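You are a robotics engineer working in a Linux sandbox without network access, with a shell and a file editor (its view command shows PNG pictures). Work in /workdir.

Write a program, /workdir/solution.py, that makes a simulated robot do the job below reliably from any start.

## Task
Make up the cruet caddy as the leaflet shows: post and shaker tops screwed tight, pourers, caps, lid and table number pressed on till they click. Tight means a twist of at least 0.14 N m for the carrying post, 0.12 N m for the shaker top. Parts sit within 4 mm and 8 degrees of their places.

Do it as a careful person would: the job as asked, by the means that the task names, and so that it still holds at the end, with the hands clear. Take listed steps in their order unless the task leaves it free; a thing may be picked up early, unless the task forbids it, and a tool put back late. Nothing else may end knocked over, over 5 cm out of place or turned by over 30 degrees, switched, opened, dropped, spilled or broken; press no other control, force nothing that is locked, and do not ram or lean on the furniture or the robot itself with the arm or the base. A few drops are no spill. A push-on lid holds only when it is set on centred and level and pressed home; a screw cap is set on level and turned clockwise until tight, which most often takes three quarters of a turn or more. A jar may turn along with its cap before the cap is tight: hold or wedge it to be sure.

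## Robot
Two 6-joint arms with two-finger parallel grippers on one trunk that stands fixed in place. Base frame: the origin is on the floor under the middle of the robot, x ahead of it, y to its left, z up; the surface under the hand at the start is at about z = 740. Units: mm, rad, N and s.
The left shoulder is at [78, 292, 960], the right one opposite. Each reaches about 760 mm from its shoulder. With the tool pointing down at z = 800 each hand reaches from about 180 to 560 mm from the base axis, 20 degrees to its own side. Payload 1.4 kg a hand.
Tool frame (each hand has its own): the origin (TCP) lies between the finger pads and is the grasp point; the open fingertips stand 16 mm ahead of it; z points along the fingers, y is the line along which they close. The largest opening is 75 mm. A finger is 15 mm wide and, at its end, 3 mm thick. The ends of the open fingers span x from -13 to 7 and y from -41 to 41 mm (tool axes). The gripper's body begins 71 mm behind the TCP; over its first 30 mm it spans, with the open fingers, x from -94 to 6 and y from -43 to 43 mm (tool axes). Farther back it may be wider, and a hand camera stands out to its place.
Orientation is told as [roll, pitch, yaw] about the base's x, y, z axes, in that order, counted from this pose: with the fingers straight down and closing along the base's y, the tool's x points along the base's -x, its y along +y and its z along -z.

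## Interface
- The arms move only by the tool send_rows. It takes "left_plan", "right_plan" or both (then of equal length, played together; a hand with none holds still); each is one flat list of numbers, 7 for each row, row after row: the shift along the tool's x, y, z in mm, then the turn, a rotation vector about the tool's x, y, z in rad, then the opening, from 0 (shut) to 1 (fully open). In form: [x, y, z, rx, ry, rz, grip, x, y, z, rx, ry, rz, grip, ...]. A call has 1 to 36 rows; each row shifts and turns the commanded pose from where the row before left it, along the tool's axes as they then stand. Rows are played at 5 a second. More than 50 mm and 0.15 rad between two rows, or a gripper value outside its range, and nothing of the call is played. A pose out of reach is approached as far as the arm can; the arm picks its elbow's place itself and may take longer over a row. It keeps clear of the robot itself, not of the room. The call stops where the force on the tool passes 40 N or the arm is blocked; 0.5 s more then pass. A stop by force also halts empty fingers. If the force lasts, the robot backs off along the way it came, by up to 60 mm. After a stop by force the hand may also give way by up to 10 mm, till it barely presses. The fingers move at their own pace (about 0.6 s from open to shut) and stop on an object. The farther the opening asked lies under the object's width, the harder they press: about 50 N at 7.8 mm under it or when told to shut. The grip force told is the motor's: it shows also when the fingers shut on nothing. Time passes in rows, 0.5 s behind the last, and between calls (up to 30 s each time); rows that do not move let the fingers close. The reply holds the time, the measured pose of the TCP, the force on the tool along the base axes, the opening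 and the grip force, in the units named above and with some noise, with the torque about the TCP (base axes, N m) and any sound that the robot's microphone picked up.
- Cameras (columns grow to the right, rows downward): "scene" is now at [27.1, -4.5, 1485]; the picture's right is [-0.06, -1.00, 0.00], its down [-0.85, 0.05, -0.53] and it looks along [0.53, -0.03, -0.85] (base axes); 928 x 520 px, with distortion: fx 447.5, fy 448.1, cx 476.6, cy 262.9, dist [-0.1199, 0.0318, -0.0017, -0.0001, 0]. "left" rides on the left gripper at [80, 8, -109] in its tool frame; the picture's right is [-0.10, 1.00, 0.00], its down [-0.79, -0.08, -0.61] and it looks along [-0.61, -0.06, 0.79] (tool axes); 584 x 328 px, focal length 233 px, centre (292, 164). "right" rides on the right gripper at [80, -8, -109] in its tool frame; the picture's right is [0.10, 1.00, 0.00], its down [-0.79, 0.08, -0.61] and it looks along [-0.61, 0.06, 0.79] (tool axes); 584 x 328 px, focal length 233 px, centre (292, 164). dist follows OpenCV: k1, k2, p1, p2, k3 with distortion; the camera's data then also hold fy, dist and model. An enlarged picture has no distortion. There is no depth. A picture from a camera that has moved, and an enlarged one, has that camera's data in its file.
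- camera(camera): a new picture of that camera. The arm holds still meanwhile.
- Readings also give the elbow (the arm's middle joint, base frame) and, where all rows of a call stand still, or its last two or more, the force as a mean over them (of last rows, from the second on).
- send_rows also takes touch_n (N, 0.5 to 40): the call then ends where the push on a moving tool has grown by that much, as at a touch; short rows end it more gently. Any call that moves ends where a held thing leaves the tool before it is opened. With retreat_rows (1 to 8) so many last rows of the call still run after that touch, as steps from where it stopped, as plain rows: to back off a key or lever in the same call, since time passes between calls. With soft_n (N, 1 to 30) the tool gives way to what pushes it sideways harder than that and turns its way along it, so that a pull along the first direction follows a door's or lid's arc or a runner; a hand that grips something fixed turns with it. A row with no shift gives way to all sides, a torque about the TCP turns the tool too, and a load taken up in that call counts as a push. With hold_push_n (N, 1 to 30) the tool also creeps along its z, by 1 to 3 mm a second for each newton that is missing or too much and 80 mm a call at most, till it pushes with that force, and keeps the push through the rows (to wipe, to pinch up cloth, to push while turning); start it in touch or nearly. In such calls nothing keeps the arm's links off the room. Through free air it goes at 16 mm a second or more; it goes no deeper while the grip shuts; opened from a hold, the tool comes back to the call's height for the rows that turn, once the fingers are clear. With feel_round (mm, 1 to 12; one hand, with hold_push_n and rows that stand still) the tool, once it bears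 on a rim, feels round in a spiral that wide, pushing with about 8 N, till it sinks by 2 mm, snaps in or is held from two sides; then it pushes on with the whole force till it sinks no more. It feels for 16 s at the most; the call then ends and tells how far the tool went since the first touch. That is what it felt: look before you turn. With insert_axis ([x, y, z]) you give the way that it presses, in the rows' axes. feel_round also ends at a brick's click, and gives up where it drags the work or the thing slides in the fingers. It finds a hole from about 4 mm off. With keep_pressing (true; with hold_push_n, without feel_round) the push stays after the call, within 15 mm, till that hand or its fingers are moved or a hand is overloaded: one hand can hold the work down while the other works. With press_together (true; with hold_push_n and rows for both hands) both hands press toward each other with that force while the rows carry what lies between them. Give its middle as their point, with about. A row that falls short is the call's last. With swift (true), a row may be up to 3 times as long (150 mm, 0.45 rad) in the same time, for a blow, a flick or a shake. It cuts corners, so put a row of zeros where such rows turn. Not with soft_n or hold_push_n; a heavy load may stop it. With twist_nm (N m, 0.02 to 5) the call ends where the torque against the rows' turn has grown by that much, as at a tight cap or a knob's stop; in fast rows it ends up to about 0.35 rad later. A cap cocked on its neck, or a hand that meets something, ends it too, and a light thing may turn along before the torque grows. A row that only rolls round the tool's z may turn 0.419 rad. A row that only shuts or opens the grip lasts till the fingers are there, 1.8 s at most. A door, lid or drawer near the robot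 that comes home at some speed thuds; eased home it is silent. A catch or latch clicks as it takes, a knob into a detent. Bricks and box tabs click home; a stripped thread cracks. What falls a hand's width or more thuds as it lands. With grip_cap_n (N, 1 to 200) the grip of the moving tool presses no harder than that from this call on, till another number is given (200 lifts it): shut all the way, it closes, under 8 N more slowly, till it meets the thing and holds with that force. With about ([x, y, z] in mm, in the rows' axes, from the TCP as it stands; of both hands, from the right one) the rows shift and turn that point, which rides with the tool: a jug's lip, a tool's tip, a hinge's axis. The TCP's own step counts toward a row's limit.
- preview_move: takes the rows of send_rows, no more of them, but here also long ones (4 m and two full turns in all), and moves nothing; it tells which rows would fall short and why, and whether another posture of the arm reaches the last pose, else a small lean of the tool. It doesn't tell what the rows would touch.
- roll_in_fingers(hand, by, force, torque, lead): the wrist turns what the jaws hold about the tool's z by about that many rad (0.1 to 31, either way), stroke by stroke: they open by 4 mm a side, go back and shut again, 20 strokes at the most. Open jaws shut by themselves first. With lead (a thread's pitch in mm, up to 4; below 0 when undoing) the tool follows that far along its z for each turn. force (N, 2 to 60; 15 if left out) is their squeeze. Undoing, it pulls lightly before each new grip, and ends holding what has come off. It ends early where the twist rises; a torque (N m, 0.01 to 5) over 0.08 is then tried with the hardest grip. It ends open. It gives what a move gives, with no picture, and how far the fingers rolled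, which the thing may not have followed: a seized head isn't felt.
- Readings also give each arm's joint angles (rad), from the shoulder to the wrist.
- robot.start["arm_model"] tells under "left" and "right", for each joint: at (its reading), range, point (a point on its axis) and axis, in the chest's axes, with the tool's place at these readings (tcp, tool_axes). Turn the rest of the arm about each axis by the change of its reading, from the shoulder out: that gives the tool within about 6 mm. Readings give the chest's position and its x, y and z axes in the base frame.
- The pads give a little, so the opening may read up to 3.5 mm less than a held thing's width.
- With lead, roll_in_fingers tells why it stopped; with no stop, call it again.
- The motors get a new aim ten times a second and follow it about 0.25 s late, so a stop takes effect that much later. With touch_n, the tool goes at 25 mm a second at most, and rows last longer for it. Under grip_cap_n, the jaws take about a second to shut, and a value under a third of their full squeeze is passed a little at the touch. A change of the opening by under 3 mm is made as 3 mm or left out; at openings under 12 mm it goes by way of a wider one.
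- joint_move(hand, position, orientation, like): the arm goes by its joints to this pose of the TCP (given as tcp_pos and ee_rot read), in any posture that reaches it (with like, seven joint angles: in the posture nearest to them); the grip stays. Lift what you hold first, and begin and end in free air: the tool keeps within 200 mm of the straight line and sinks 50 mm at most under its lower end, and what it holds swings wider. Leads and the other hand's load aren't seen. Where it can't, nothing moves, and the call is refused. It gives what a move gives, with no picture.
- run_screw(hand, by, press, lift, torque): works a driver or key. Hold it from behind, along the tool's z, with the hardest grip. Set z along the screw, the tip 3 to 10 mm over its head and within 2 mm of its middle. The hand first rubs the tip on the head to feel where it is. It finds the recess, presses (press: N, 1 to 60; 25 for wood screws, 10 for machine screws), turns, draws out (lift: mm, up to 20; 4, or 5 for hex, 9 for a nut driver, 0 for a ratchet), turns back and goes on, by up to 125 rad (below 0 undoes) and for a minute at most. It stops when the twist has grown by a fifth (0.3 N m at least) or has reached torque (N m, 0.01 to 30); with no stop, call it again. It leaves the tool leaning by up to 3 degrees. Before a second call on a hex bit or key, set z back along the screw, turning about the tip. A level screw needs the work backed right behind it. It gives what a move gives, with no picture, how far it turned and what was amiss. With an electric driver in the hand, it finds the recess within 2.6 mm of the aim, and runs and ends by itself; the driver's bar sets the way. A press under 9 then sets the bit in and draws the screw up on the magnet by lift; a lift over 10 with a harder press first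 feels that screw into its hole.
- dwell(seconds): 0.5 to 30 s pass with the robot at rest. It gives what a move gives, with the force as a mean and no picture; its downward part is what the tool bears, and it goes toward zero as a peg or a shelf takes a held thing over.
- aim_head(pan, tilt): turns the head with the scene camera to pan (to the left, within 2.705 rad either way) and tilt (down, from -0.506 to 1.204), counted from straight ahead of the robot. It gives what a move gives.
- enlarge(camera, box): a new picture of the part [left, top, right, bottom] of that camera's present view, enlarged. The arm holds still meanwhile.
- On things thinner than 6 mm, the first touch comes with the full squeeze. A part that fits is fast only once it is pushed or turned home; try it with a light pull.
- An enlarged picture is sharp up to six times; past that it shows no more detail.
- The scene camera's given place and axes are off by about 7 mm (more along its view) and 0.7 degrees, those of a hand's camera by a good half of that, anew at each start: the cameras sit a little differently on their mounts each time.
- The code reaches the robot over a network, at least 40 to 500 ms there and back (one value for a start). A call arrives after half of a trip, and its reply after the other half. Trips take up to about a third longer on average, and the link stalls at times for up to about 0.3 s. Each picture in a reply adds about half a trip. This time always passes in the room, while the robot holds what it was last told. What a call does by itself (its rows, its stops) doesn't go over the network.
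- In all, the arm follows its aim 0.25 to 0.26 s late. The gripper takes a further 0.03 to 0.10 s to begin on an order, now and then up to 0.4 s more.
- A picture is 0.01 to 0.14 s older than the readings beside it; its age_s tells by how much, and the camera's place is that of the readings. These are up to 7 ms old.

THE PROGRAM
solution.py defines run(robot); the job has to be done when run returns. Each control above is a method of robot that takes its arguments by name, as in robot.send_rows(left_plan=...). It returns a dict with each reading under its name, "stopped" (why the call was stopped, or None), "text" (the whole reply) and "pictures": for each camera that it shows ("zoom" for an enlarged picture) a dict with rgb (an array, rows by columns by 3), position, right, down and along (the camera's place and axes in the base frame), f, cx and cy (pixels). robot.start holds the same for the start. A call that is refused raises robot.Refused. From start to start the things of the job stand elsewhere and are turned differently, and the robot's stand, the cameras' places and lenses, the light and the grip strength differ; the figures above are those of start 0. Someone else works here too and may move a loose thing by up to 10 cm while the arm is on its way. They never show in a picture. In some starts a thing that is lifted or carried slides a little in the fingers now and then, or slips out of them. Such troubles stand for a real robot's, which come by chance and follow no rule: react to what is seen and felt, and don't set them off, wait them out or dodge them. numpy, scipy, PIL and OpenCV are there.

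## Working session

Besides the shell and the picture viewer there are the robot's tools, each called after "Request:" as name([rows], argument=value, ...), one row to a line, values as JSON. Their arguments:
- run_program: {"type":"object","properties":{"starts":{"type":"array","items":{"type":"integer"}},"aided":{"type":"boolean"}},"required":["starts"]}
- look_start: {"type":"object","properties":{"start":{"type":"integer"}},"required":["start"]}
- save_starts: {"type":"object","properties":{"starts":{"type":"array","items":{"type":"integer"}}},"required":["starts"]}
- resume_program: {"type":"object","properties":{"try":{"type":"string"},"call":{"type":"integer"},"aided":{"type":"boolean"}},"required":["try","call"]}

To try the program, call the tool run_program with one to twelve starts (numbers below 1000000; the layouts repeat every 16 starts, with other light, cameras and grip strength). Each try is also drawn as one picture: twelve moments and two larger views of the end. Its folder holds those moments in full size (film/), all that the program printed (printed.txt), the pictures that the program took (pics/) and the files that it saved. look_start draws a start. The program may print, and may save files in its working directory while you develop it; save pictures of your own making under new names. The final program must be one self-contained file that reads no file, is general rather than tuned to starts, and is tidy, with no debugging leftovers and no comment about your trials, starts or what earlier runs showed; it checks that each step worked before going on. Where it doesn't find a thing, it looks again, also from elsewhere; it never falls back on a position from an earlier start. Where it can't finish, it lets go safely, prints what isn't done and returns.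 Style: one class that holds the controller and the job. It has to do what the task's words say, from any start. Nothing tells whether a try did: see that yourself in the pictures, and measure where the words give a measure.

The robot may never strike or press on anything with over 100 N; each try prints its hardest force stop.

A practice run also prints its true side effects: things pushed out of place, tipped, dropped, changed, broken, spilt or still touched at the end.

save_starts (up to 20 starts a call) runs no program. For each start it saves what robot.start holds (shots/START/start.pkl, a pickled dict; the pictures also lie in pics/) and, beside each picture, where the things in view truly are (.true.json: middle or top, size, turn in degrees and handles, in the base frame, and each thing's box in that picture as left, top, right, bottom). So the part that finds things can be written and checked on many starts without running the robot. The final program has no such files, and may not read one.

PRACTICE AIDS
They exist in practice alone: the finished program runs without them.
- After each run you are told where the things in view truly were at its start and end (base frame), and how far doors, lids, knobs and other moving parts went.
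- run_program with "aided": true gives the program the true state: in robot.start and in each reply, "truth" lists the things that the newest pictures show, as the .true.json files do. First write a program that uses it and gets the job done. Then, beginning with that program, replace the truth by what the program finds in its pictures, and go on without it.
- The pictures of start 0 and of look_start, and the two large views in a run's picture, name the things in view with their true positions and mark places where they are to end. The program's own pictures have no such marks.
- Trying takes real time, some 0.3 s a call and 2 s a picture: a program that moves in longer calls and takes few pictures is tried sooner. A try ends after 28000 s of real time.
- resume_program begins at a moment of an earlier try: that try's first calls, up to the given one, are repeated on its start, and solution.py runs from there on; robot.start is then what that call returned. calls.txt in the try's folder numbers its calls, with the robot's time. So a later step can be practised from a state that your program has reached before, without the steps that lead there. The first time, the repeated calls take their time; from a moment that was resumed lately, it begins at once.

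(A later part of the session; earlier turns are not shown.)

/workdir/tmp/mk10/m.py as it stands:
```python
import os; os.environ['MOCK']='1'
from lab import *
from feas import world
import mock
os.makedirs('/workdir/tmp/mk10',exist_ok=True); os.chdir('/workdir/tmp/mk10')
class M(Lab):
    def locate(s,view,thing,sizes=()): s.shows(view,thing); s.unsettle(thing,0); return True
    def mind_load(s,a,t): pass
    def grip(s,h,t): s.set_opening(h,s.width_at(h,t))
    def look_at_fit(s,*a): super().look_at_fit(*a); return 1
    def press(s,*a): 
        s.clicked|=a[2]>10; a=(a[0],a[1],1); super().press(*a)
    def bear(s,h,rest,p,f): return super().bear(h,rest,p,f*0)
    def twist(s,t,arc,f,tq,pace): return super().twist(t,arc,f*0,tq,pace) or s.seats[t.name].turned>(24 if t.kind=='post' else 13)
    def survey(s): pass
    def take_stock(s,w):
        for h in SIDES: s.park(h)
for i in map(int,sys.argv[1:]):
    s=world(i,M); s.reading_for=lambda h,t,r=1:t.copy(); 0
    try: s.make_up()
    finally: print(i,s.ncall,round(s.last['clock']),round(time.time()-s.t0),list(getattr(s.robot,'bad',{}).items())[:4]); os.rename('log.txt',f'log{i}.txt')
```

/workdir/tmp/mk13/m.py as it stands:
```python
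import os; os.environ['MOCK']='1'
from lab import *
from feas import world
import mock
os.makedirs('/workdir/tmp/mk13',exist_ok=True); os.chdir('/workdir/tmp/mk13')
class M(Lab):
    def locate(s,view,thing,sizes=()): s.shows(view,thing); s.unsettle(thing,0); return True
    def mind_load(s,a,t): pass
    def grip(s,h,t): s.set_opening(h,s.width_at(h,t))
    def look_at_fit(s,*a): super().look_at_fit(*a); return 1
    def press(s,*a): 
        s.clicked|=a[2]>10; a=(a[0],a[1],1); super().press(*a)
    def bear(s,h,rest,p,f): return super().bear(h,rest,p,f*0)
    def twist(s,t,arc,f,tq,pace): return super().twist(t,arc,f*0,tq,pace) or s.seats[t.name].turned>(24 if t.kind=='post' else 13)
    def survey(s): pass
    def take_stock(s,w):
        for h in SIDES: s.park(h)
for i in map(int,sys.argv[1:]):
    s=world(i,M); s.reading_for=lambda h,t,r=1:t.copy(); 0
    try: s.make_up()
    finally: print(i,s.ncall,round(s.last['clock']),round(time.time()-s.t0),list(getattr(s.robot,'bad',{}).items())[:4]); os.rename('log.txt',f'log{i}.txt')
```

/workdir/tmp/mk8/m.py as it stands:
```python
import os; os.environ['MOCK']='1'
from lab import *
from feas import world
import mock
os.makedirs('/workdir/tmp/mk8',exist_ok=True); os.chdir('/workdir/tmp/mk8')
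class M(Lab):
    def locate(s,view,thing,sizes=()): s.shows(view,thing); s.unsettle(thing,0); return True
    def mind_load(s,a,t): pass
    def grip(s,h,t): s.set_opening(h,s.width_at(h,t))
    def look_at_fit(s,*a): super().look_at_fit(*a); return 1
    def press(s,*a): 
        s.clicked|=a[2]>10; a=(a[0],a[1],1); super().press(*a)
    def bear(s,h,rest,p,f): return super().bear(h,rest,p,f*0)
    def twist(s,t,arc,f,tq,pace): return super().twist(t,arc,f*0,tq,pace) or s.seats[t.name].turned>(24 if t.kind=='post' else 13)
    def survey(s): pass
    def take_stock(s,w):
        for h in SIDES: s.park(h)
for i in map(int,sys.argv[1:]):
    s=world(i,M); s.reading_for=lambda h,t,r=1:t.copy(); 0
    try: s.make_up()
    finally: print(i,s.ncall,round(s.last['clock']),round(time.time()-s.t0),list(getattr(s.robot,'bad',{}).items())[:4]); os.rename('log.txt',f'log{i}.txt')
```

```bash
cd /workdir && cat src/j_skills.py src/k_screw.py
```

```text
    # ---- Taking and setting down --------------------------------------------------------------

    def hover_near(self, hand, target, points):
        """A roomy pose with a free straight way to the target, from which the points are seen if possible."""
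        self.target = target
        ups, backs = np.array(list(product((0, 15, 30, 50, 75, 105, 140, 180), (0, 25, 50, 80)))).T
        hovers = shift(np.outer(ups, Z)) @ target @ shift(np.outer(backs, -Z))
        gaps, need = self.room(hand, hovers), min(self.room(hand, target[None])[0] - 2, 4)
        blockers = [thing for thing in self.things.values() if thing.hand is None]
        seen = np.array([in_sight(self.hand_view(hand, hover), points, blockers).mean() for hover in hovers])
        costs = way_length(hovers, target) / 100 - 2 * seen + 4 * np.maximum(1 - gaps / 22, 0) + 0.6 * self.unease(hand, hovers)
        for i in np.argsort(costs):
            if gaps[i] > 6 and self.room(hand, straight(hovers[i], target)).min() > need:
                return hovers[i]
        raise Setback(f"no free approach for the {hand} arm")

    def withdraw(self, hand):
        """Backs the hand away from what it has worked on."""
        tool = self.tool(hand)
        try:
            self.glide(hand, self.hover_near(hand, tool, carry(tool, [3 * FINGERTIP * Z])), 10.0)
        except Setback:
            self.edge_away(hand)

    def reach(self, hand, thing, grasp, opening, point=PINCH):
        """Brings the tool to a pose at a thing, by sight; stops short where the thing has moved."""
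        arm, planned = self.arms[hand], thing.pose @ grasp
        target = lambda: thing.pose @ grasp
        if not thing.hand:
            self.park(OTHER[hand])
        arm.opening = min(opening, FULLY_OPEN)
        marks = carry(thing.pose, thing.shape.rim + unit(thing.shape.rim - thing.shape.middle) * 3)
        self.travel(hand, self.hover_near(hand, planned, marks))
        self.see_landmarks(self.picture(hand), ("block", "stand"))
        for short, margin in ((12, 20), (0, 8)):
            if self.locate(self.close_up(hand, [thing], margin), thing) is False and not self.locate(
                    self.close_up("scene", [thing], margin), thing, (0,)):
                raise Setback(f"the {thing.name} is not where it was")
            if way_length(planned, target()) > 45:
                return False
            back = self.tool(hand)[:3, 3] - target()[:3, 3]
            self.glide(hand, shift(unit(back) * min(short, np.linalg.norm(back))) @ target(), 6.0 + short / 1.5)
        self.settle(hand, target(), point, 0.9)
        return True

    def grip(self, hand, thing):
        opening = self.arms[hand].opening
        self.set_opening(hand, 0)
        if not 1.3 < self.arms[hand].width < self.width_at(hand, thing) + 7:
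            self.set_opening(hand, opening)
            raise Setback(f"the fingers missed the {thing.name}")

    def attach(self, hand, thing):
        """Notes that the pads hold a thing and have centred it; too wide an opening tells that it is still askew."""
        tool = self.tool(hand)
        slopes = in_axes(tool).T @ (self.thing_slopes(thing) - lever(tool, thing.pose) @ self.tool_slopes(hand))
        held = inverse(tool) @ thing.pose
        pinch = shift(held[:3, 3] + held[:3, 2] * np.dot(PINCH - held[:3, 3], held[:3, 2]) if is_turned(thing)
                      else PINCH - held[:3, 1] * np.dot(PINCH - held[:3, 3], held[:3, 1]))
        across = unit(Y - held[:3, 2] * held[1, 2]) if is_turned(thing) else held[:3, 1] * np.sign(held[1, 1])
        askew = max(self.arms[hand].width - self.width_at(hand, thing) - 0.5, 0) / 10
        centring = np.r_[-pinch[1, 3] * Y, unit(np.cross(across, Y)) * max(angle_between(across, Y) - askew, 0)]
        thing.hand, thing.base, thing.in_hand = hand, None, nudged(pinch, centring) @ inverse(pinch) @ held
        to_origin = lever(pinch, held)
        rocking = 0.6 if is_turned(thing) else 1.5
        noise = spread(np.array([0.7, 0.3, 0.7]) + 3 * askew, np.array([rocking, 1.2, rocking]) + 18 * askew)
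        self.redefine(thing.name, to_origin @ np.diag([1, 0, 1, 0, 1, 0]) @ lever(held, pinch) @ slopes,
                      to_origin @ noise @ to_origin.T)
        thing.pose, thing.gripped, self.arms[hand].held = self.thing_pose(thing), self.arms[hand].width, thing

    def take(self, thing, move):
        """Picks a thing up and looks how it sits in the fingers."""
        hand = move.hand
        if self.reach(hand, thing, move.pick, girth(thing.shape, move.pick) + 18):
            self.handled.add(thing.name)
            thing.rest = thing.pose
            self.grip(hand, thing)
            self.attach(hand, thing)
            self.glide(hand, shift(26 * Z) @ self.tool(hand), 6.0)
            self.locate(self.close_up(hand, [thing]), thing)

    def shove(self, thing, move):
        """Pushes a thing over the table with the shut fingertips."""
        hand = move.hand
        if self.reach(hand, thing, move.pick, 0, FINGERTIP * Z):
            self.handled.add(thing.name)
            self.glide(hand, shift(move.slide + 8 * unit(move.slide)) @ self.tool(hand), 3.0)
            thing.pose = shift(move.slide) @ thing.pose
            self.unsettle(thing, 8)
            self.glide(hand, shift(8 * Z - 6 * unit(move.slide)) @ self.tool(hand), 6.0)
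            self.withdraw(hand)
            if not self.locate(self.close_up(hand, [thing], 40), thing):
                self.forget(thing)

    def drag(self, block, slide):
        """Draws the empty block over the table by its stud."""
        stud, (grasps, _, costs) = shift(self.seats["post"].place * [1, 1, 0]), pressing_poses(BLOCK_TOP + 2.5)
        ends = shift([0 * slide, slide]) @ block.pose @ stud
        hand, index, spin = self.best_contact(block, ends, grasps, costs, np.full(len(grasps), 26.0))
        if self.reach(hand, block, stud @ spin @ grasps[index], 26.0):
            self.grip(hand, block)
            start = self.tool(hand)
            self.glide(hand, shift(slide) @ start, 4.0)
            self.ease(hand)
            block.pose = shift((self.tool(hand) - start)[:3, 3] * [1, 1, 0]) @ block.pose
            self.jostle(block, spread([4, 4, 0], [0, 0, 5]))
            self.set_opening(hand, 26.0)
            self.withdraw(hand)
        self.take_stock(["block"])

    def hand_over(self, thing, move):
        """Holds the load out and has the other hand take it."""
        giver, taker = move.hand, OTHER[move.hand]
        self.travel(giver, move.goal @ move.grasp)
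        self.see_landmarks(self.picture(giver))
        self.locate(self.close_up(giver, [thing]), thing, (1, 4, 12))
        if self.reach(taker, thing, move.onward, girth(thing.shape, move.onward) + 18):
            self.grip(taker, thing)
            self.attach(taker, thing)
            self.arms[giver].held = None
            self.set_opening(giver, self.arms[giver].width + 22)
            self.withdraw(giver)
            self.locate(self.close_up(taker, [thing]), thing, (1, 4, 12))
        self.park(OTHER[thing.hand])

    def let_go(self, hand, pose, noise, base=None):
        """Opens the fingers, notes the load at rest and backs away."""
        arm = self.arms[hand]
        thing, arm.held = arm.held, None
        self.ease(hand)
        self.set_opening(hand, arm.width + 11)
        self.put(thing.name, pose, noise, base)
        self.withdraw(hand)

    def put_down(self, thing, goal):
        """Sets the load down on the table."""
        hand = thing.hand
        above = lambda gap: shift(gap * Z) @ goal @ inverse(thing.in_hand)
        self.travel(hand, self.hover_near(hand, above(20), goal[None, :3, 3]))
        self.see_landmarks(self.picture(hand))
        self.locate(self.close_up(hand, [thing]), thing, (1, 4, 12))
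        self.glide(hand, above(20))
        self.glide(hand, above(6), 6.0)
        self.lower(hand, above(-9), PINCH, 0)
        pose = shift((thing.pose[:3, 3] - goal[:3, 3]) * [1, 1, 0]) @ goal
        self.let_go(hand, pose, spread([2, 2, 0.1], [0.05, 0.05, 3]))

    # ---- Fitting ------------------------------------------------------------------------------

    def look_at_fit(self, thing, base, cameras, sizes):
        """Corrects the poses of a load and of what it is to sit on; tells how many of the cameras saw both."""
        self.see_landmarks(self.picture(thing.hand))
        seen, both = [], 0
        for camera in cameras:
            if camera == OTHER[thing.hand]:
                self.see_landmarks(self.picture(camera))
            view = self.close_up(camera, [thing] if base.name == "block" else [thing, base], 15 if base.name == "block" else 8)
            seen.append(self.locate(view, base, (0, 3)))
            both += bool(self.locate(view, thing, sizes) and seen[-1])
        if False in seen and True not in seen:
            raise Setback(f"the {base.name} is not where it was")
        return both

    def witness(self, thing, base):
        """Brings the free hand's camera to where it sees a load and its place from the side, if it can."""
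        hand, foot = OTHER[thing.hand], thing.pose[:3, 3]
        ray = unit(foot - self.whole_view(thing.hand).pose[:3, 3])
        blockers = [other for other in self.blockers(self.cameras[hand]) if other.name != hand + " fingers"]

        def worth(tool):
            view = self.hand_view(hand, tool)
            sight = foot - view.pose[:3, 3]
            shares = [len(contour(view, part, blockers, 1.0)[0]) / (len(contour(view, part, (), 1.0)[0]) + 20) for part in (thing, base)]
            return np.prod(shares) * np.linalg.norm(np.cross(unit(sight), ray)) / (np.linalg.norm(sight) + 200)

        tools = np.concatenate([self.viewpoints(hand, foot, distances, 45)[:30] for distances in ((100, 250), (250, 420))])
        try:
            if len(tools):
                self.travel(hand, max(tools, key=worth))
        except Setback as setback:
            print(setback)
        self.hand = thing.hand

    def hook_in(self, thing, rim):
        """Dips one corner of a flat load, which is over its slot's rim, slides it to the slot's end and levels it."""
        hand, half = thing.hand, thing.shape.rim[:, 0].max()

        def tool(end, lean, inset, height):
            return (shift(height * Z) @ rim @ shift(end * (half - inset) * X) @ turn(Y, end * lean) @ shift(-end * half * X)
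                    @ inverse(thing.in_hand))

        obstacles = [other for other in self.things.values() if other is not thing]
        choices = list(product((-1, 1), (0.17, 0.11, 0.0)))
        costs = self.pose_costs(hand, np.array([tool(*choice, 4, -8) for choice in choices]), thing.gripped, obstacles, 12.0)
        end, lean = choices[(np.minimum(costs, 99) - 40 * np.array(choices)[:, 1]).argmin()]
        inset, depth, corner = 24 * lean, 60 * lean, carry(thing.in_hand, end * half * X)
        self.glide(hand, tool(end, lean, inset, 4), 6.0)
        self.settle(hand, tool(end, lean, inset, 3.5), corner)
        if self.lower(hand, tool(end, lean, inset, -depth), corner, 5) > 2.5:
            return False
        at_end, level = tool(end, lean, -8 * lean, -depth), tool(end, 0, -4 * lean, -0.7 * depth)
        reply = self.follow(hand, np.concatenate([straight(self.tool(hand), at_end), straight(at_end, level)]), 3.0)
        return reply[hand + "_force"][2] < 13

    def sink(self, thing, home):
        """Lowers the load from just over its rim, with a light push where it sticks; tells how far it stays up."""
        hand, entry, foot = thing.hand, self.seats[thing.name].entry, thing.in_hand[:3, 3]
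        above = lambda gap: shift(gap * Z) @ home @ inverse(thing.in_hand)
        if is_turned(thing):
            self.settle(hand, above(entry + 3.5), foot)
        elif not self.hook_in(thing, shift(entry * Z) @ home):
            return entry
        for steered in (5 * is_turned(thing), 0, 0):
            left = self.lower(hand, above(-2), foot, steered) - 2
            if self.clicked or left < min(entry - 4, 4):
                break
            self.press(hand, foot, 6)
            if left + step_between(thing.pose, home)[2] < 1.5:
                break
        return left

    def insert(self, thing, goal):
        """Brings the load over its place and lowers it, trying round about till it goes in."""
        hand, seat = thing.hand, self.seats[thing.name]
        base, cameras = self.things[seat.base], [hand, "scene"]
        place = inverse(base.pose) @ goal
        above = lambda gap: shift((seat.entry + gap) * Z) @ base.pose @ place @ inverse(thing.in_hand)
        marks = carry(goal, sunflower(8, 25, 35) + (seat.entry + 3) * Z)
        self.travel(hand, self.hover_near(hand, above(14), marks))
        self.look_at_fit(thing, base, cameras, (1, 4, 12))
        self.glide(hand, above(14))
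        for count, (along, across) in enumerate(PECKS):
            self.glide(hand, above(5), 6.0)
            self.settle(hand, above(5), thing.in_hand[:3, 3], 1.5)
            if (self.look_at_fit(thing, base, cameras, (0.5, 4, 12)) < 2 or count) and len(cameras) == 2:
                self.witness(thing, base)
                cameras.append(OTHER[hand])
                self.look_at_fit(thing, base, cameras[::-1], (0.5, 4, 12))
            doubtful = thing.pose[:3, 3] - self.whole_view(hand).pose[:3, 3] if is_turned(thing) else goal[:3, 1]
            doubtful = unit(doubtful * [1, 1, 0])
            left = self.sink(thing, shift(along * doubtful + across * np.cross(Z, doubtful)) @ base.pose @ place)
            if self.clicked or is_turned(thing) and left < min(seat.entry - 4, 4):
                return
            self.ease(hand)
            if left < seat.entry - 2:
                self.jostle(self.things["block"], BLOCK_SLIDE)
                self.look_at_fit(thing, base, cameras, (2, 5, 12))
                off = self.offset(thing)
                if off[2, 3] < min(0.45 * seat.entry, 7) and angle_between(off[:3, 2], Z) < 10 * DEG:
                    return
            self.glide(hand, shift(max(above(5)[2, 3] - self.tool(hand)[2, 3], 5) * Z) @ self.tool(hand), 4.0)
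            self.jostle(self.things["block"], BLOCK_SLIDE)
        raise Setback(f"the {thing.name} does not go in")

    def set_in_place(self, thing, goal):
        """Puts the load in its place, and presses it home if the grip can."""
        hand, seat = thing.hand, self.seats[thing.name]
        place = inverse(self.things[seat.base].pose) @ goal
        seat.turned, seat.tight, self.clicked = 0.0, False, False
        self.insert(thing, goal)
        if thing.kind in PRESSES and not self.clicked:
            self.press(hand, thing.in_hand[:3, 3], PRESSES[thing.kind][0])
        self.jostle(self.things["block"], BLOCK_SLIDE)
        self.let_go(hand, self.things[seat.base].pose @ place, spread([0.8, 0.8, 1.0], 1.5), seat.base)

    def offset(self, thing):
        """A part's pose as told from its seat."""
        return inverse(self.seat_pose(thing.name, self.things)) @ thing.pose

    def sits(self, thing):
        off, lowest = self.offset(thing), -THREADS.get(thing.kind, (0, 0))[1] - 4
        return np.hypot(*off[:2, 3]) < 5 and lowest < off[2, 3] < 5 and angle_between(off[:3, 2], Z) < 9 * DEG

    def inspect(self, thing):
        """Checks by sight, from up to three sides, that a part sits in its place; if not, it is a loose part again."""
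        seen = []
        for side in range(3):
            if side:
                points = carry(thing.pose, thing.shape.rim + 5 * unit(thing.shape.rim - thing.shape.middle))
                self.go_to_see(points, np.ones(len(points)), (60, 200))
            self.see_landmarks(self.picture(self.hand))
            seen += [self.locate(self.close_up(camera, [thing], 15), thing, (0, 4, 12)) for camera in (self.hand, "scene")]
            if True in seen[-2:] and self.sits(thing):
                return
        if False in seen and True not in seen:
            self.forget(thing)
        elif not self.sits(thing):
            thing.base = None
        if not self.is_seated(thing.name):
            raise Setback(f"the {thing.name} does not sit in its place")

    def press_home(self, thing, gripped):
        """Presses a part that sits loose till it clicks: with the fingertips, or gripped anew."""
        if gripped:
            grasps, costs = standing_grasps(thing.kind)
            points, openings = np.tile(PINCH, (len(grasps), 1)), girth(thing.shape, grasps) + 12
        else:
            grasps, points, costs = pressing_poses(PRESSES[thing.kind][1])
            openings = np.full(len(grasps), PRESSES[thing.kind][2])
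        hand, index, spin = self.best_contact(thing, thing.pose[None], grasps, costs, openings)
        grasp, point, opening = spin @ grasps[index], points[index], openings[index]
        if not self.reach(hand, thing, shift((0 if gripped else 4) * Z) @ grasp, opening, point):
            raise Setback(f"the {thing.name} has moved")
        if gripped:
            self.grip(hand, thing)
        else:
            self.lower(hand, shift(-8 * Z) @ thing.pose @ grasp, point, 3)
        self.press(hand, point, 32)
        self.ease(hand)
        self.set_opening(hand, opening)
        self.jostle(self.things["block"], BLOCK_SLIDE)
        self.withdraw(hand)

    # ---- Screwing -----------------------------------------------------------------------------

    def circle(self, thing, arc, start, end):
        return levelled(thing.pose) @ turn(Z, np.linspace(start, end, int(abs(end - start) / 0.06) + 2)) @ arc.grasp

    def arc_angle(self, thing, arc):
        """Where on its arc the hand is."""
        spin = inverse(levelled(thing.pose)) @ self.tool(arc.hand) @ inverse(arc.grasp)
        middle = (arc.start + arc.end) / 2
        return middle + wrapped(heading(spin[:3, 0]) - middle)

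    def twist(self, thing, arc, force, torque, pace):
        """Turns the gripped part clockwise to the end of the arc; tells whether the torque stopped it first."""
        hand, seat, (pitch, length) = arc.hand, self.seats[thing.name], THREADS[thing.kind]
        start = self.arc_angle(thing, arc)
        self.bear(hand, self.arms[hand].reading, PINCH, force)
        way = self.circle(thing, arc, start, arc.end)
        way = shift((self.tool(hand)[2, 3] - way[0, 2, 3]) * Z) @ way
        stopped = self.follow(hand, way, pace, force, twist_nm=torque)["stopped"]
        before, seat.turned = seat.turned, seat.turned + start - self.arc_angle(thing, arc)
        sunk = np.minimum(np.array([before, seat.turned]) * pitch / (2 * np.pi), length)
        thing.pose = shift((sunk[0] - sunk[1]) * Z) @ thing.pose
        return "torque" in str(stopped)

    def stroke(self, thing, arc, late, again):
        """One stroke, so many rad after the thread should have ended; tells whether the torque stopped it.

        Near the end a shaker is wedged in its hole, so that it does not turn along.
        """
        hand, force, torque = arc.hand, -12.0 * Z, 0.3 if again else 0.2
        if thing.kind == "top":
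            torque = 0.2 if late < 5 else 0.16
            if late + arc.start - arc.end > -0.6:
                force = -16 * Z + 5 * unit((self.things["block"].pose[:3, 3] - thing.pose[:3, 3]) * [1, 1, 0])
        self.follow(hand, self.circle(thing, arc, self.arc_angle(thing, arc), arc.start), 24.0)
        self.see_landmarks(self.picture(hand))
        self.locate(self.close_up(hand, [thing], 15), thing, (0, 3))
        self.settle(hand, self.circle(thing, arc, arc.start, arc.end)[0], PINCH, 0.9)
        self.grip(hand, thing)
        stopped = self.twist(thing, arc, force, torque, 8.0 if again else 14.0)
        self.ease(hand)
        self.set_opening(hand, arc.opening)
        self.jostle(self.things["block"], BLOCK_SLIDE)
        self.jostle(thing, spread(0.4, 0.3))
        return stopped

    def screw(self, thing):
        """Turns a part that sits on its thread clockwise till the torque has stopped two strokes running."""
        seat, (pitch, length), arc = self.seats[thing.name], THREADS[thing.kind], self.best_arc(thing)
        whole, stops = 2 * np.pi * length / pitch, 0
        if not self.reach(arc.hand, thing, turn(Z, arc.way_in) @ arc.grasp, arc.opening):
            raise Setback(f"the {thing.name} has moved")
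        for _ in range(int((max(whole - seat.turned, 0) + 7) / (arc.start - arc.end)) + 4):
            stops = stops + 1 if self.stroke(thing, arc, seat.turned - whole, stops > 0) else 0
            seat.tight = stops >= 2 and seat.turned > whole - 0.35
            if seat.tight:
                break
        self.follow(arc.hand, self.circle(thing, arc, self.arc_angle(thing, arc), arc.way_in), 24.0)
        self.withdraw(arc.hand)
        self.jostle(thing, spread([0, 0, 1.5], 0))
        if not seat.tight:
            self.inspect(thing)
            if self.offset(thing)[2, 3] > -0.4 * length:
                thing.base = None
                raise Setback(f"the {thing.name} has not taken the thread")
            seat.tight = stops >= 2 and self.offset(thing)[2, 3] < 1.2 - length
```

```bash
cd /workdir && cat lab.py; cat tmp/t3.py; cat tmp/m.py; cat mode.sh lg.sh res.sh
```

```text
from lay import *
import os,functools,traceback,builtins
def quiet(x): return np.array2string(np.asarray(x,float),precision=1,suppress_small=True,separator=' ',max_line_width=200).replace('  ',' ').replace('[ ','[')
def tilt(T): return round(np.degrees(np.arccos(np.clip(-T[2,2],-1,1))))
class Lab(CruetCaddy):
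    """logs to log.txt (lines starting with '.' are fits), states to st/N.pkl, checkpoints to ck/NAME.pkl"""
    def __init__(s,robot):
        super().__init__(robot); s.ncall=0; s.begin(robot)
    def begin(s,robot):
        s.robot=robot; s.last=robot.start; s.t0=time.time(); os.makedirs('st',exist_ok=True); os.makedirs('ck',exist_ok=True); open('log.txt','w')
    def log(s,*a):
        with open('log.txt','a') as f: print(*a,file=f)
    def call(s,control,**k):
        r=super().call(control,**k); s.last={**s.last,**r}; s.ncall+=1
        if r.get('stopped') and 'amount asked' not in r['stopped']: s.log(f'  #{s.ncall} STOP',r['stopped'][:150])
        if r.get('heard'): s.log(f'  #{s.ncall} heard',r['heard'])
        return r
    def state(s): return {k:v for k,v in s.__dict__.items() if k not in('robot','last','t0')}
    def picture(s,camera,points=None,most=6.0):
        v=super().picture(camera,points,most)
        if not os.environ.get('MOCK'):
            d=s.state(); d.update(view=changed(v,rgb=cv2.imencode('.jpg',v.rgb.astype(np.uint8),[1,97,cv2.IMWRITE_JPEG_SAMPLING_FACTOR,0x111111])[1],levels={}),truth=s.last.get('truth'),doubt=s.doubt.astype(np.float32),
                cameras={c:changed(x,rgb=None,levels={}) for c,x in s.cameras.items()}); pickle.dump(d,open(f'st/{s.ncall}.pkl','wb'))
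        return v
    def overview(s,*a):
        v=super().overview(*a); d=s.state(); d.update(view=changed(v,rgb=cv2.imencode('.jpg',v.rgb.astype(np.uint8),[1,97,cv2.IMWRITE_JPEG_SAMPLING_FACTOR,0x111111])[1],levels={}),truth=s.last.get('truth'),cameras={c:changed(x,rgb=None,levels={}) for c,x in s.cameras.items()})
        pickle.dump(d,open(f'st/{s.ncall}.pkl','wb')); return v
    def accept(s,view,f):
        d=step_between(s.thing_pose(f),f.pose); s.log(f'. #{s.ncall} {view.camera[0]} {f.name}: n{f.seen} sup {f.support:.2f} sur {f.surprise:.0f} size {getattr(f,"size","-")} d{quiet(d*[1,1,1,57,57,57])}'); super().accept(view,f)
    def locate(s,view,thing,sizes=(0,3,12)):
        p=thing.pose; r=super().locate(view,thing,sizes); d=way_length(p,thing.pose)
        if r is False: f=s.sight(view,thing); s.log(f'  #{s.ncall} {view.camera[0]} NOT SEEN {thing.name}',f and f'n{f.seen} sup {f.support:.2f} sur {f.surprise:.0f}')
        elif r is None: s.log(f'. #{s.ncall} {view.camera[0]} hidden {thing.name}')
        elif d>20: s.log(f'  #{s.ncall} {view.camera[0]} MOVED {thing.name}',quiet(step_between(p,thing.pose)*[1,1,1,57,57,57]))
        return r
    def weigh_ends(s,view,t): a=t.lead; p=t.pose; super().weigh_ends(view,t); s.log(f'. #{s.ncall} {view.camera[0]} lead {t.name} {a:.2f}->{t.lead:.2f}','FLIP'*bool(p[:3,2]@t.pose[:3,2]<0))
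    def tru(s,name):
        if name not in s.things: return ''
        t=s.things[name]; m=carry(t.pose,t.shape.height/2*Z)
        C=[x for x in s.last.get('truth') or [] if KIND.get(x['name'])==t.kind]
        if not C: return ''
        x=min(C,key=lambda x:np.linalg.norm(m-x['centre'])); return f"true-est{quiet(x['centre']-m)} tilt {x['tilt']}"
    def rel(s,t): o=inverse(s.seat_pose(t.name,s.things))@t.pose; return f'off{quiet(o[:3,3])} {np.degrees(np.arccos(min(o[2,2],1))):.0f}deg'
    def scan(s,view,spots,cell,names=KINDS):
        a=s.missing(); super().scan(view,spots,cell,names); s.log(f'  #{s.ncall} scan {view.camera}: found',[n for n in a if n in s.things] if len(a)<12 else 'most','missing',s.missing())
    def best_move(s,name,scene):
        m=super().best_move(name,scene)
        if scene is s.things: s.log(f'  #{s.ncall} move {name} cost {m.cost:.1f}',m.cost<np.inf and f"{m.hand} {m.to} {quiet(m.goal[:2,3])*(m.to!='place')}",'' if m.cost==np.inf or m.pick is None else f'from{quiet(scene[name].pose[:2,3])} tilt {tilt(scene[name].pose@m.pick)} z{carry(m.pick,PINCH)[2]:.0f}')
        return m
    def best_shove(s,t):
        m=super().best_shove(t); s.log(f'  #{s.ncall} shove? {t.name} at{quiet(t.pose[:2,3])} cost {m.cost:.1f}',m.cost<np.inf and f'{m.hand} by{quiet(m.slide)} tilt {tilt(t.pose@m.pick)}'); return m
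    def best_drag(s,b): d=super().best_drag(b); s.log(f'  #{s.ncall} drag',d is not None and quiet(d)); return d
    def drag(s,b,d): a=b.pose; super().drag(b,d); s.log(f'  #{s.ncall} dragged',quiet(step_between(a,s.things['block'].pose)*[1,1,1,57,57,57]))
    def early_move(s,n):
        m=super().early_move(n); m and s.log(f'  #{s.ncall} early {n} {m.to} {m.cost:.1f}',m.to=='table' and quiet(m.goal[:2,3])); return m
    def clear_corners(s):
        if getattr(s,'passed',0) or any(x.done for x in s.seats.values()): return
        if not os.environ.get('MOCK'): s.call('dwell',seconds=.5); pickle.dump(s.state(),open(f'ck/corners.pkl','wb'))
        s.log(f'== corners #{s.ncall}'); super().clear_corners()
    def grip(s,h,t):
        try: super().grip(h,t)
        finally: t.name in SEATS and s.is_seated(t.name) and s.arms[h].width>1.3 or s.log(f'  #{s.ncall} grip w{s.arms[h].width}')
    def lower(s,h,target,point,steered):
        r=super().lower(h,target,point,steered); t=s.arms[h].held; s.log(f'  #{s.ncall} lowered left {r:.1f} F{s.last[h+"_force"]}',s.rel(t) if t and steered else '',f'tilt {tilt(s.tool(h))}'); return r
    def bear(s,h,rest,point,force):
        r=super().bear(h,rest,point,force); s.peak=max(getattr(s,'peak',0),r[h+'_force'][2]); return r
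    def press(s,h,point,most):
        s.peak=0; a=s.tool(h); super().press(h,point,most); s.log(f'  #{s.ncall} pressed {most}: peak {s.peak} went{quiet(carry(s.tool(h),point)-carry(a,point))}')
    def twist(s,t,arc,force,torque,pace):
        r=super().twist(t,arc,force,torque,pace); s.log(f'  #{s.ncall} twist {torque} f{np.linalg.norm(force):.0f} to {np.degrees(s.seats[t.name].turned):.0f}','TIGHT'*r,f'M{s.last[arc.hand+"_torque"][2]} F{s.last[arc.hand+"_force"]}'); return r
    def witness(s,t,b):
        super().witness(t,b); h=OTHER[t.hand]; e=s.whole_view(h).pose[:3,3]; p=t.pose[:3,3]
        s.log(f'  #{s.ncall} witness at {np.linalg.norm(p-e):.0f} angle {np.degrees(angle_between(p-e,p-s.whole_view(t.hand).pose[:3,3])):.0f}')
    def hook_in(s,t,rim): r=super().hook_in(t,rim); s.log(f'  #{s.ncall} hooked {r} F{s.last[t.hand+"_force"]}',s.rel(t)); return r
    def best_arc(s,t):
        a=super().best_arc(t); s.log(f'  #{s.ncall} arc {a.hand} {np.degrees(a.start-a.end):.0f}deg tilt {tilt(a.grasp)}'); return a
    def inspect(s,t):
        try: super().inspect(t)
        finally: s.log(f'  #{s.ncall} inspected',t.name,s.rel(t),s.tru(t.name))
    def recover(s,keep_load=False): e=sys.exc_info()[1]; e and s.log(f'  #{s.ncall} RECOVER',e); super().recover(keep_load)
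    def work_through(s):
        if getattr(s,'passed',0): return
        s.passed=1
        for step in STEPS:
            for name in s.arrange([n for n in step if not s.seats[n].done]):
                if s.seats[name].base=='block' or s.is_seated(s.seats[name].base): s.mount(name)
        s.log(f'== review #{s.ncall}')
    def mount(s,name):
        if not os.environ.get('MOCK'): s.call('dwell',seconds=.5); pickle.dump(s.state(),open(f'ck/{name}.pkl','wb'))
        s.log(f'== {name} #{s.ncall} clock {s.last["clock"]:.0f} real {time.time()-s.t0:.0f}'); super().mount(name); s.seats[name].done or s.log('  FAILED',name)
    @classmethod
    def resume(cls,robot,run,name):
        s=object.__new__(cls); s.__dict__.update(pickle.load(open(rundir(run)+f'/ck/{name}.pkl','rb'))); reshape(s); s.begin(robot); s.survey=lambda:None; s.passed=0; s.state=lambda:{k:v for k,v in Lab.state(s).items() if k not in('survey','state')}; return s
def reshape(s):
    for t in s.things.values(): t.shape=SHAPES[t.kind]; t.gripped=getattr(t,'gripped',0)
def rundir(run):
    a,*b=run.split('_'); return glob.glob(f'/workdir/runs/{a}_start{b[0] if b else "*"}')[0]
def load(run,n):
    d=pickle.load(open(rundir(run)+f'/st/{n}.pkl','rb')); s=object.__new__(CruetCaddy); s.__dict__.update(d); s.doubt=s.doubt.astype(float); reshape(s); v=s.view; v.rgb=cv2.imdecode(v.rgb,1).astype(np.float32); return s,v
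def over(i):
    d=pickle.load(open(glob.glob(f'/workdir/runs/*_start{i}/over.pkl')[-1],'rb')); v=d['view']; v.rgb=v.rgb.astype(np.float32); v.levels={}
    s=object.__new__(CruetCaddy); from mock import Mock; s.__init__(Mock(i%16)); s.arms=d['arms']; s.cameras['scene']=d['cam']
    T=truth(i%16); T.update({n:t for n,t in from_truth(d['truth'] or []).items() if ' ' not in n or n not in T}); return s,v,T
def revive(robot,run,n):
    s=load(run,n)[0]; s.__class__=Lab; del s.view,s.truth; s.passed=0; s.begin(robot); return s
from lab import *
s,v=load('047_24',375); t=s.things['holder']; P=shift([24,-2,0])@t.pose@turn(Z,20*DEG)
for w in (None,4,5,6,7,8):
  for dims in ((100,44,22),):
    t.shape=box_shape(dims,'wood',level_frame(0,0,dims[2],dims[0],w) if w else ()); f=find(v,changed(t,pose=P,spread=spread([8,8,.5],[.1,.1,6])),s.blockers(v)); print(w,dims,round(f.support,2),quiet(step_between(t.pose,f.pose)*[1,1,1,57,57,57]))
for dims in ((98,44,22),(102,44,22),(100,42,22),(100,46,22),(100,44,20),(100,44,24),(100,40,20)):
    t.shape=box_shape(dims,'wood',level_frame(0,0,dims[2],dims[0],6)); f=find(v,changed(t,pose=P,spread=spread([8,8,.5],[.1,.1,6])),s.blockers(v)); print(dims,round(f.support,2))
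t.shape=SHAPES['holder']; f=find(v,changed(t,pose=P,spread=spread([8,8,.5],[.1,.1,6])),s.blockers(v))
grid([draw(v,[f],s.blockers(v),s=1.6,gamma=.75)],1)
import os; os.environ['MOCK']='1'
from lab import *
from feas import world
import mock
os.makedirs('/workdir/tmp/mock_start0',exist_ok=True); os.chdir('/workdir/tmp/mock_start0')
class M(Lab):
    def locate(s,view,thing,sizes=()): s.shows(view,thing); s.unsettle(thing,0); return True
    def mind_load(s,a,t): pass
    def grip(s,h,t): s.set_opening(h,s.width_at(h,t))
    def look_at_fit(s,*a): super().look_at_fit(*a); return 1
    def press(s,*a): 
        s.clicked|=a[2]>10; a=(a[0],a[1],1); super().press(*a)
    def bear(s,h,rest,p,f): return super().bear(h,rest,p,f*0)
    def twist(s,t,arc,f,tq,pace): return super().twist(t,arc,f*0,tq,pace) or s.seats[t.name].turned>(24 if t.kind=='post' else 13)
    def survey(s): pass
    def take_stock(s,w):
        for h in SIDES: s.park(h)
for i in map(int,sys.argv[1:]):
    s=world(i,M); s.reading_for=lambda h,t,r=1:t.copy(); 0
    try: s.make_up()
    finally: print(i,s.ncall,round(s.last['clock']),round(time.time()-s.t0),list(getattr(s.robot,'bad',{}).items())[:4]); os.rename('log.txt',f'log{i}.txt')
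# mode.sh dev|final : what solution.py is
cd /workdir
if [ "$1" = dev ]; then cp dev_solution.py solution.py; else cat src/[a-z]_*.py > solution.py; python3 -m py_compile solution.py; wc -l solution.py; fi
# lg.sh RUN_START [PART]: log of a try, or of one part
f=$(ls -d /workdir/runs/${1%_*}_start${1#*_})/log.txt
if [ -n "$2" ]; then awk -v p="== $2" 'index($0,"== ")==1{on=(index($0,p)==1)} on' "$f"; else cat "$f"; fi | if [ -n "$FITS" ]; then cat; else grep -v '^\.'; fi | sed 's/^  //' | cut -c1-140
# res.sh RUN_START 'part' 'part,part' : solution.py resumes at that part's checkpoint and mounts the listed parts (all if empty)
cat > /workdir/solution.py <<EOT
import sys; sys.path.insert(0,'/workdir')
from lab import *
def run(robot):
    s=Lab.resume(robot,'$1','$2')
    try:
        if '$3':
            for n in '$3'.split(','): s.mount(n)
            s.recover()
        else: s.make_up()
    finally: s.log(f'END #{s.ncall} clock {s.last["clock"]} real {time.time()-s.t0:.0f}')
EOT
grep "^== $2 " /workdir/runs/${1%_*}_start${1#*_}/log.txt
```

```bash
cd /workdir && cat src/h_plan.py
```

```text
    # ---- Planning. A scene maps names to things, as they stand now or will stand later. ---------

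    def foresee(self, names, scene):
        """The scene once the named parts are in their places."""
        scene = dict(scene)
        for name in names:
            if name in scene and self.seats[name].base in scene and not self.is_seated(name):
                scene[name] = changed(scene[name], pose=self.goals(name, scene)[0][0])
        return scene

    def at_turn_of(self, name, scene):
        """The scene when a part is the last of its step that is left."""
        steps = STEPS[:[name in step for step in STEPS].index(True) + 1]
        return self.foresee([other for step in steps for other in step if other != name], scene)

    def is_seated(self, name):
        return name in self.things and self.things[name].base == self.seats[name].base

    def seat_pose(self, name, scene):
        return scene[self.seats[name].base].pose @ shift(self.seats[name].place)

    def goals(self, name, scene):
        """The poses in which a part may be set in its place, and their costs."""
        seat = self.seat_pose(name, scene)
        if is_turned(scene[name]):
            return seat @ SPINS, np.zeros(len(SPINS))
        leans = np.repeat([0, 5, -5], 2) * DEG
        return seat @ np.tile(SPINS[::18], (3, 1, 1)) @ turn(X, leans), 3.0 * (leans != 0)

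    def pose_costs(self, hand, tools, openings, obstacles, lift=25.0):
        """How awkward each tool pose is, with the way up and back from it; infinite if it can't be had."""
        flat, openings = tools.reshape(-1, 4, 4), np.broadcast_to(openings, tools.shape[:-2]).ravel()
        costs, gaps = np.zeros(len(flat)), np.full(len(flat), np.inf)
        for up in {0.0, lift}:
            live = np.flatnonzero(costs < np.inf)
            readings = self.reading_for(hand, shift(up * Z) @ flat[live], 1)
            costs[live] = np.where(leeway(SIDES[hand], readings) < 0.01, np.inf,
                                   np.maximum(costs[live], awkwardness(SIDES[hand], readings)))
        for up, back in {(0.0, 0.0), (lift, 0.0), (lift, 1.6 * lift)}:
            for live in np.array_split(np.flatnonzero((costs < np.inf) & (gaps > 1.5)), len(flat) // 1000 + 1):
                if len(live):
                    gap = clearance(SIDES[hand], shift(up * Z) @ flat[live] @ shift(-back * Z), openings[live], obstacles)
                    gaps[live] = np.minimum(gaps[live], gap)
        costs += np.where(gaps < 1.5, np.inf, 10 * np.maximum(1 - gaps / 14, 0) ** 2)
        for failed in self.shunned:
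            costs += 5 * np.exp(-(way_length(flat, failed) / 70) ** 2)
        return costs.reshape(tools.shape[:-2])

    def grasp_costs(self, hand, thing, poses, grasps, play, scene):
        """Costs of grasps of a thing in the given poses, with the fingers open by so much play."""
        obstacles = [other for other in scene.values() if other.name != thing.name]
        return self.pose_costs(hand, poses @ grasps, girth(thing.shape, grasps) + play, obstacles)

    def holds(self, thing, scene):
        """The ways to get hold of a thing, for each hand that can: grasps, picking poses and costs."""
        if thing.hand:
            return {thing.hand: (inverse(thing.in_hand)[None], [None], np.zeros(1))}
        grasps, costs, picks, extras = grasp_choices(thing)
        holds = {}
        for hand in SIDES:
            totals = self.grasp_costs(hand, thing, thing.pose, picks, 18, scene) + extras + costs[:, None]
            usable = [i for i in np.argsort(totals.min(1)) if totals[i].min() < np.inf]
            if usable:
                holds[hand] = grasps[usable], picks[usable, totals[usable].argmin(1)], totals[usable].min(1)
        return holds

    def pick_cost(self, thing, scene):
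        return min((costs[0] for _, _, costs in self.holds(thing, scene).values()), default=np.inf)

    def last_grasps(self, hand, thing, rest, scene):
        """The best few grasps, with their costs, that take a part from a resting pose to its place."""
        goals, goal_costs = self.goals(thing.name, scene)
        grasps, costs = grasp_choices(changed(thing, pose=rest))[:2]
        costs = costs + (self.grasp_costs(hand, thing, goals, grasps[:, None], 10, scene) + goal_costs).min(1)
        return [(grasps[i], costs[i]) for i in np.argsort(costs)[:8] if costs[i] < np.inf]

    def cheapest(self, thing, holds, goals, goal_costs, scene, most=60):
        """The cheapest move that sets a thing down in one of the goal poses."""
        best = Record(cost=np.inf)
        goals, goal_costs = goals[goal_costs < np.inf], goal_costs[goal_costs < np.inf]
        for hand, (grasps, picks, costs) in holds.items():
            if len(goals) and costs[0] < best.cost:
                totals = self.grasp_costs(hand, thing, goals, grasps[:most, None], 10, scene)
                totals += costs[:most, None] + goal_costs
                row, goal = np.unravel_index(totals.argmin(), totals.shape)
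                if totals[row, goal] < best.cost:
                    best = Record(cost=totals[row, goal], hand=hand, pick=picks[row], goal=goals[goal], to="place")
        return best

    def free_spots(self, thing, scene):
        """Roomy places on the table, between the things at its two ends; the handiest first."""
        low, high = np.clip(self.span, -460, 460)
        spots = np.array([(x, y, TABLE) for x in range(250, 600, 15) for y in np.arange(low, high, 15)], float)
        room = gap_to([other for other in scene.values() if other.name != thing.name], spots[:, None] + 10 * Z, 0.0, 110.0)
        chosen = []
        for i in np.argsort(-room + 0.15 * np.abs(spots[:, 1]) + 0.1 * np.abs(spots[:, 0] - 350)):
            if room[i] > np.ptp(thing.shape.rim[:, 0]) / 2 + 22 and len(chosen) < 18 and all(
                    np.linalg.norm(spots[i] - other) > 60 for other in chosen):
                chosen.append(spots[i])
        return np.array(chosen).reshape(-1, 3)

    def best_stopover(self, thing, holds, scene):
        """The cheapest move to a spot on the table from which a part can go to its place."""
        best, spots = Record(cost=np.inf), self.free_spots(thing, scene)
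        for lying in RESTS.get(thing.kind, (False,)) if len(spots) and holds else ():
            rest = resting(thing.kind, lying)
            if lying and abs(thing.rest[2, 2]) < 0.5:
                rest = rest @ turn(Z, heading(rest[2, :3]) - heading(thing.rest[2, :3]))
            stops = shift(spots - TABLE * Z)[:, None] @ SPINS[::2] @ rest
            onward = np.full(stops.shape[:2], 200.0)
            for hand in SIDES:
                for grasp, cost in self.last_grasps(hand, thing, rest, scene):
                    onward = np.minimum(onward, cost + self.grasp_costs(hand, thing, stops, grasp, 18, scene))
            if is_turned(thing) and not lying:
                onward[:] = onward.min(1, keepdims=True)
            move = self.cheapest(thing, holds, stops.reshape(-1, 4, 4), onward.ravel() + 4 + 2 * lying, scene, 10)
            best = changed(move, to="table") if move.cost < best.cost else best
        return best

    def best_handover(self, thing, holds, scene):
        """The cheapest move to a spot in the air where the other hand takes a flat part over."""
        spots = np.array(list(product((330, 420), (-120, 0, 120), (830, 900))))
        meetings, options = (shift(spots)[:, None] @ SPINS[::2]).reshape(-1, 4, 4), []
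        for hand, (grasps, picks, costs) in holds.items():
            giving = self.grasp_costs(hand, thing, meetings, grasps[:20, None], 18, scene) + costs[:20, None]
            for onward, cost in self.last_grasps(OTHER[hand], thing, np.eye(4), scene):
                apart = gaps_between(hand_balls(grasps[:20], 30), HAND_BALLS[:, 3], hand_balls(onward[None], 30)[0],
                                     HAND_BALLS[:, 3])
                totals = giving + cost + 6 + self.grasp_costs(OTHER[hand], thing, meetings, onward, 18, scene)
                options += [Record(cost=row.min() + 3 * max(2 - gap / 20, 0), hand=hand, pick=pick, grasp=grasp,
                                   goal=meetings[row.argmin()], onward=onward, to="hand")
                            for row, gap, pick, grasp in zip(totals, apart, picks, grasps) if gap > 22]
        for move in sorted(options, key=lambda option: option.cost):
            centres, radii = arm_balls(SIDES[move.hand], (move.goal @ move.grasp)[None], 30)
            others = arm_balls(-SIDES[move.hand], (move.goal @ move.onward)[None], 30)[0][0]
            load = shape_balls(thing.shape)
            if gaps_between(centres, radii, others, radii)[0] > 22 and gap_to(
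                    [other for other in scene.values() if other.name != thing.name],
                    carry(move.goal, load[:, :3])[None], load[:, 3])[0] > 35:
                return move
        return Record(cost=np.inf)

    def best_move(self, name, scene):
        """The next move of a part: to its place, or by way of the table or the other hand if that is much easier."""
        thing = scene[name]
        holds = self.holds(thing, scene)
        moves = [self.cheapest(thing, holds, *self.goals(name, scene), scene)]
        if moves[0].cost > 6:
            moves.append((self.best_handover if thing.kind == "menu" else self.best_stopover)(thing, holds, scene))
        return min(moves, key=lambda move: move.cost)

    def best_shove(self, thing):
        """The cheapest push over the table to where a part is easier to pick up."""
        others = [other for other in self.things.values() if other is not thing]
        balls, middle = shape_balls(thing.shape), carry(thing.pose, thing.shape.middle)
        centres, best = carry(thing.pose, balls[:, :3]), Record(cost=np.inf)
        for way, length in product((turn(Z, heading(thing.pose[:3, 2])) @ SPINS[::3])[:, :3, 0], (35, 65, 100)):
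            gaps = gap_to(others, centres + np.linspace(0, length + 15, 12)[:, None, None] * way, balls[:, 3])
            if gaps.min() < min(gaps[0] - 1.5, 3):
                continue
            after = 6 + length / 20 + self.pick_cost(changed(thing, pose=shift(length * way) @ thing.pose), self.things)
            behind = np.max((middle - centres) @ way + balls[:, 3]) + 13
            for hand in SIDES if after < best.cost else ():
                tools, costs = shoving_tools(SIDES[hand], np.array([*(middle - behind * way)[:2], TABLE]))
                along = self.pose_costs(hand, shift(np.outer([0.3, 0.7, 1], (length + 8) * way))[:, None] @ tools, 0.0, others, 0.0)
                costs += after + np.maximum(along.max(0), self.pose_costs(hand, tools, 0.0, self.things.values(), 15.0))
                if costs.min() < best.cost:
                    best = Record(cost=costs.min(), hand=hand, pick=inverse(thing.pose) @ tools[costs.argmin()],
                                  slide=length * way, to="shove")
        return best

    def next_move(self, name):
        """The best move of a part toward its place; one that is hard to pick up may be shoved first."""
        thing = self.things[name]
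        picking = self.pick_cost(thing, self.things)
        shove = self.best_shove(thing) if picking > 14 and not thing.base else Record(cost=np.inf)
        return shove if shove.cost < picking else self.best_move(name, self.things)

    def early_move(self, name):
        """The move, if any, that gets a part out of a corner in which the filled caddy would shut it in."""
        thing, later = self.things[name], self.at_turn_of(name, self.things)
        if thing.base or self.seats[name].base not in later:
            return None
        picking, worth = self.pick_cost(thing, self.things), self.pick_cost(thing, later) - 9
        if not thing.hand and worth < min(picking, 200):
            return None
        both = {**later, **{other.name + " now": other for other in self.things.values()}}
        shove = self.best_shove(thing) if picking > 14 else Record(cost=np.inf)
        move = shove if shove.cost < picking else self.best_stopover(thing, self.holds(thing, self.things), both)
        return move if move.cost < 200 or thing.hand else None

    def trouble(self, name, scene):
        """What it will cost to bring a part to its place, in its turn or by setting it aside early."""
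        cost = self.best_move(name, self.at_turn_of(name, scene)).cost
        return min(cost, 70, self.pick_cost(scene[name], scene) + 15 if is_turned(scene[name]) else np.inf)

    def best_drag(self, block):
        """The slide of the empty block, if any, that makes the hardest parts much easier to bring."""
        others = [other for other in self.things.values() if other is not block]
        names = [name for name, seat in self.seats.items() if name in self.things and seat.base in self.things]
        hard = {name: cost for name in names for cost in [self.trouble(name, self.things)] if cost > 15}
        balls, best, least = shape_balls(block.shape), None, sum(hard.values()) - 8
        corners = box_corners(*block.shape.boxes[0])
        centres, radii = carry(block.pose, np.concatenate([balls[:, :3], corners])), np.r_[balls[:, 3], np.zeros(8)]
        for slide in sunflower(70, 25, 100) if hard else ():
            gaps = gap_to(others, centres + np.outer(np.linspace(0, 1, 8), slide)[:, None], radii)
            if gaps.min() > min(gaps[0] - 1, 8):
                scene = {**self.things, "block": changed(block, pose=shift(slide) @ block.pose)}
                cost = sum(self.trouble(name, scene) for name in hard) + np.linalg.norm(slide) / 30 + 4 - gaps[-1] / 10
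                best, least = (slide, cost) if cost < least else (best, least)
        return best

    def best_contact(self, thing, poses, grasps, costs, openings):
        """The hand, the index and the spin of the grasp of a standing thing that is handiest in all these poses."""
        obstacles = [other for other in self.things.values() if other.name != thing.name]
        tools = poses[:, None, None] @ SPINS @ grasps[:, None]
        totals = np.array([self.pose_costs(hand, tools, openings[:, None], obstacles, 12.0).max(0) for hand in SIDES])
        if totals.min() == np.inf:
            raise Setback(f"no hand gets at the {thing.name}")
        hand, index, spin = np.unravel_index((totals + costs[:, None]).argmin(), totals.shape)
        return list(SIDES)[hand], index, SPINS[spin]

    def best_arc(self, thing):
        """The hand and grasp that turn a standing part farthest in one stroke; the stroke's ends and its way in."""
        obstacles = [other for other in self.things.values() if other.name != thing.name]
        grasps, own_costs = standing_grasps(thing.kind)
        tools = (levelled(thing.pose) @ turn(Z, np.arange(72) * 5 * DEG))[None] @ grasps[:, None]
        best, opening = Record(worth=0.0), girth(thing.shape, grasps[0]) + 10
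        for hand in SIDES:
            costs, entries = (np.tile(self.pose_costs(hand, tools, opening, obstacles, lift), 2) for lift in (0.0, 25.0))
            for index, limit in product(range(len(grasps)), (1.5, 3.0, 5.0, 9.0)):
                for first, after in np.flatnonzero(np.diff(np.r_[0, costs[index] < limit, 0])).reshape(-1, 2):
                    steps = np.arange(max(first, after - 41), after)
                    row, entry = costs[index, steps], entries[index, steps] + 0.02 * (after - steps)
                    worth = (len(row) - 3) / (4 + own_costs[index] + row.mean() + 0.5 * row.max() + 0.3 * entry.min())
                    if worth > best.worth:
                        start, end, way_in = steps[[-1, 0, entry.argmin()]] * 5 * DEG
                        best = Record(worth=worth, hand=hand, grasp=grasps[index], opening=opening, start=start, end=end,
                                      way_in=way_in)
        if not best.worth:
            raise Setback(f"no hand has room to turn the {thing.name}")
        return best

    def arrange(self, names):
        """Gives twin parts the handier of their places, and puts first what gains most by coming first."""
        def costs(before):
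            return {name: min(self.best_move(name, self.foresee(set(before) - {name}, self.things)).cost, 100) for name in names}

        def swap():
            self.seats[names[0]], self.seats[names[1]] = self.seats[names[1]], self.seats[names[0]]

        if len(names) < 2 or not all(name in self.things and self.seats[name].base in self.things for name in names):
            return names
        last = costs(names)
        if KINDS[names[0]] == KINDS[names[1]] and not any(map(self.is_seated, names)):
            swap()
            swapped = costs(names)
            if sum(swapped.values()) < sum(last.values()):
                last = swapped
            else:
                swap()
        first = costs(())
        return sorted(names, key=lambda name: first[name] - last[name])
```

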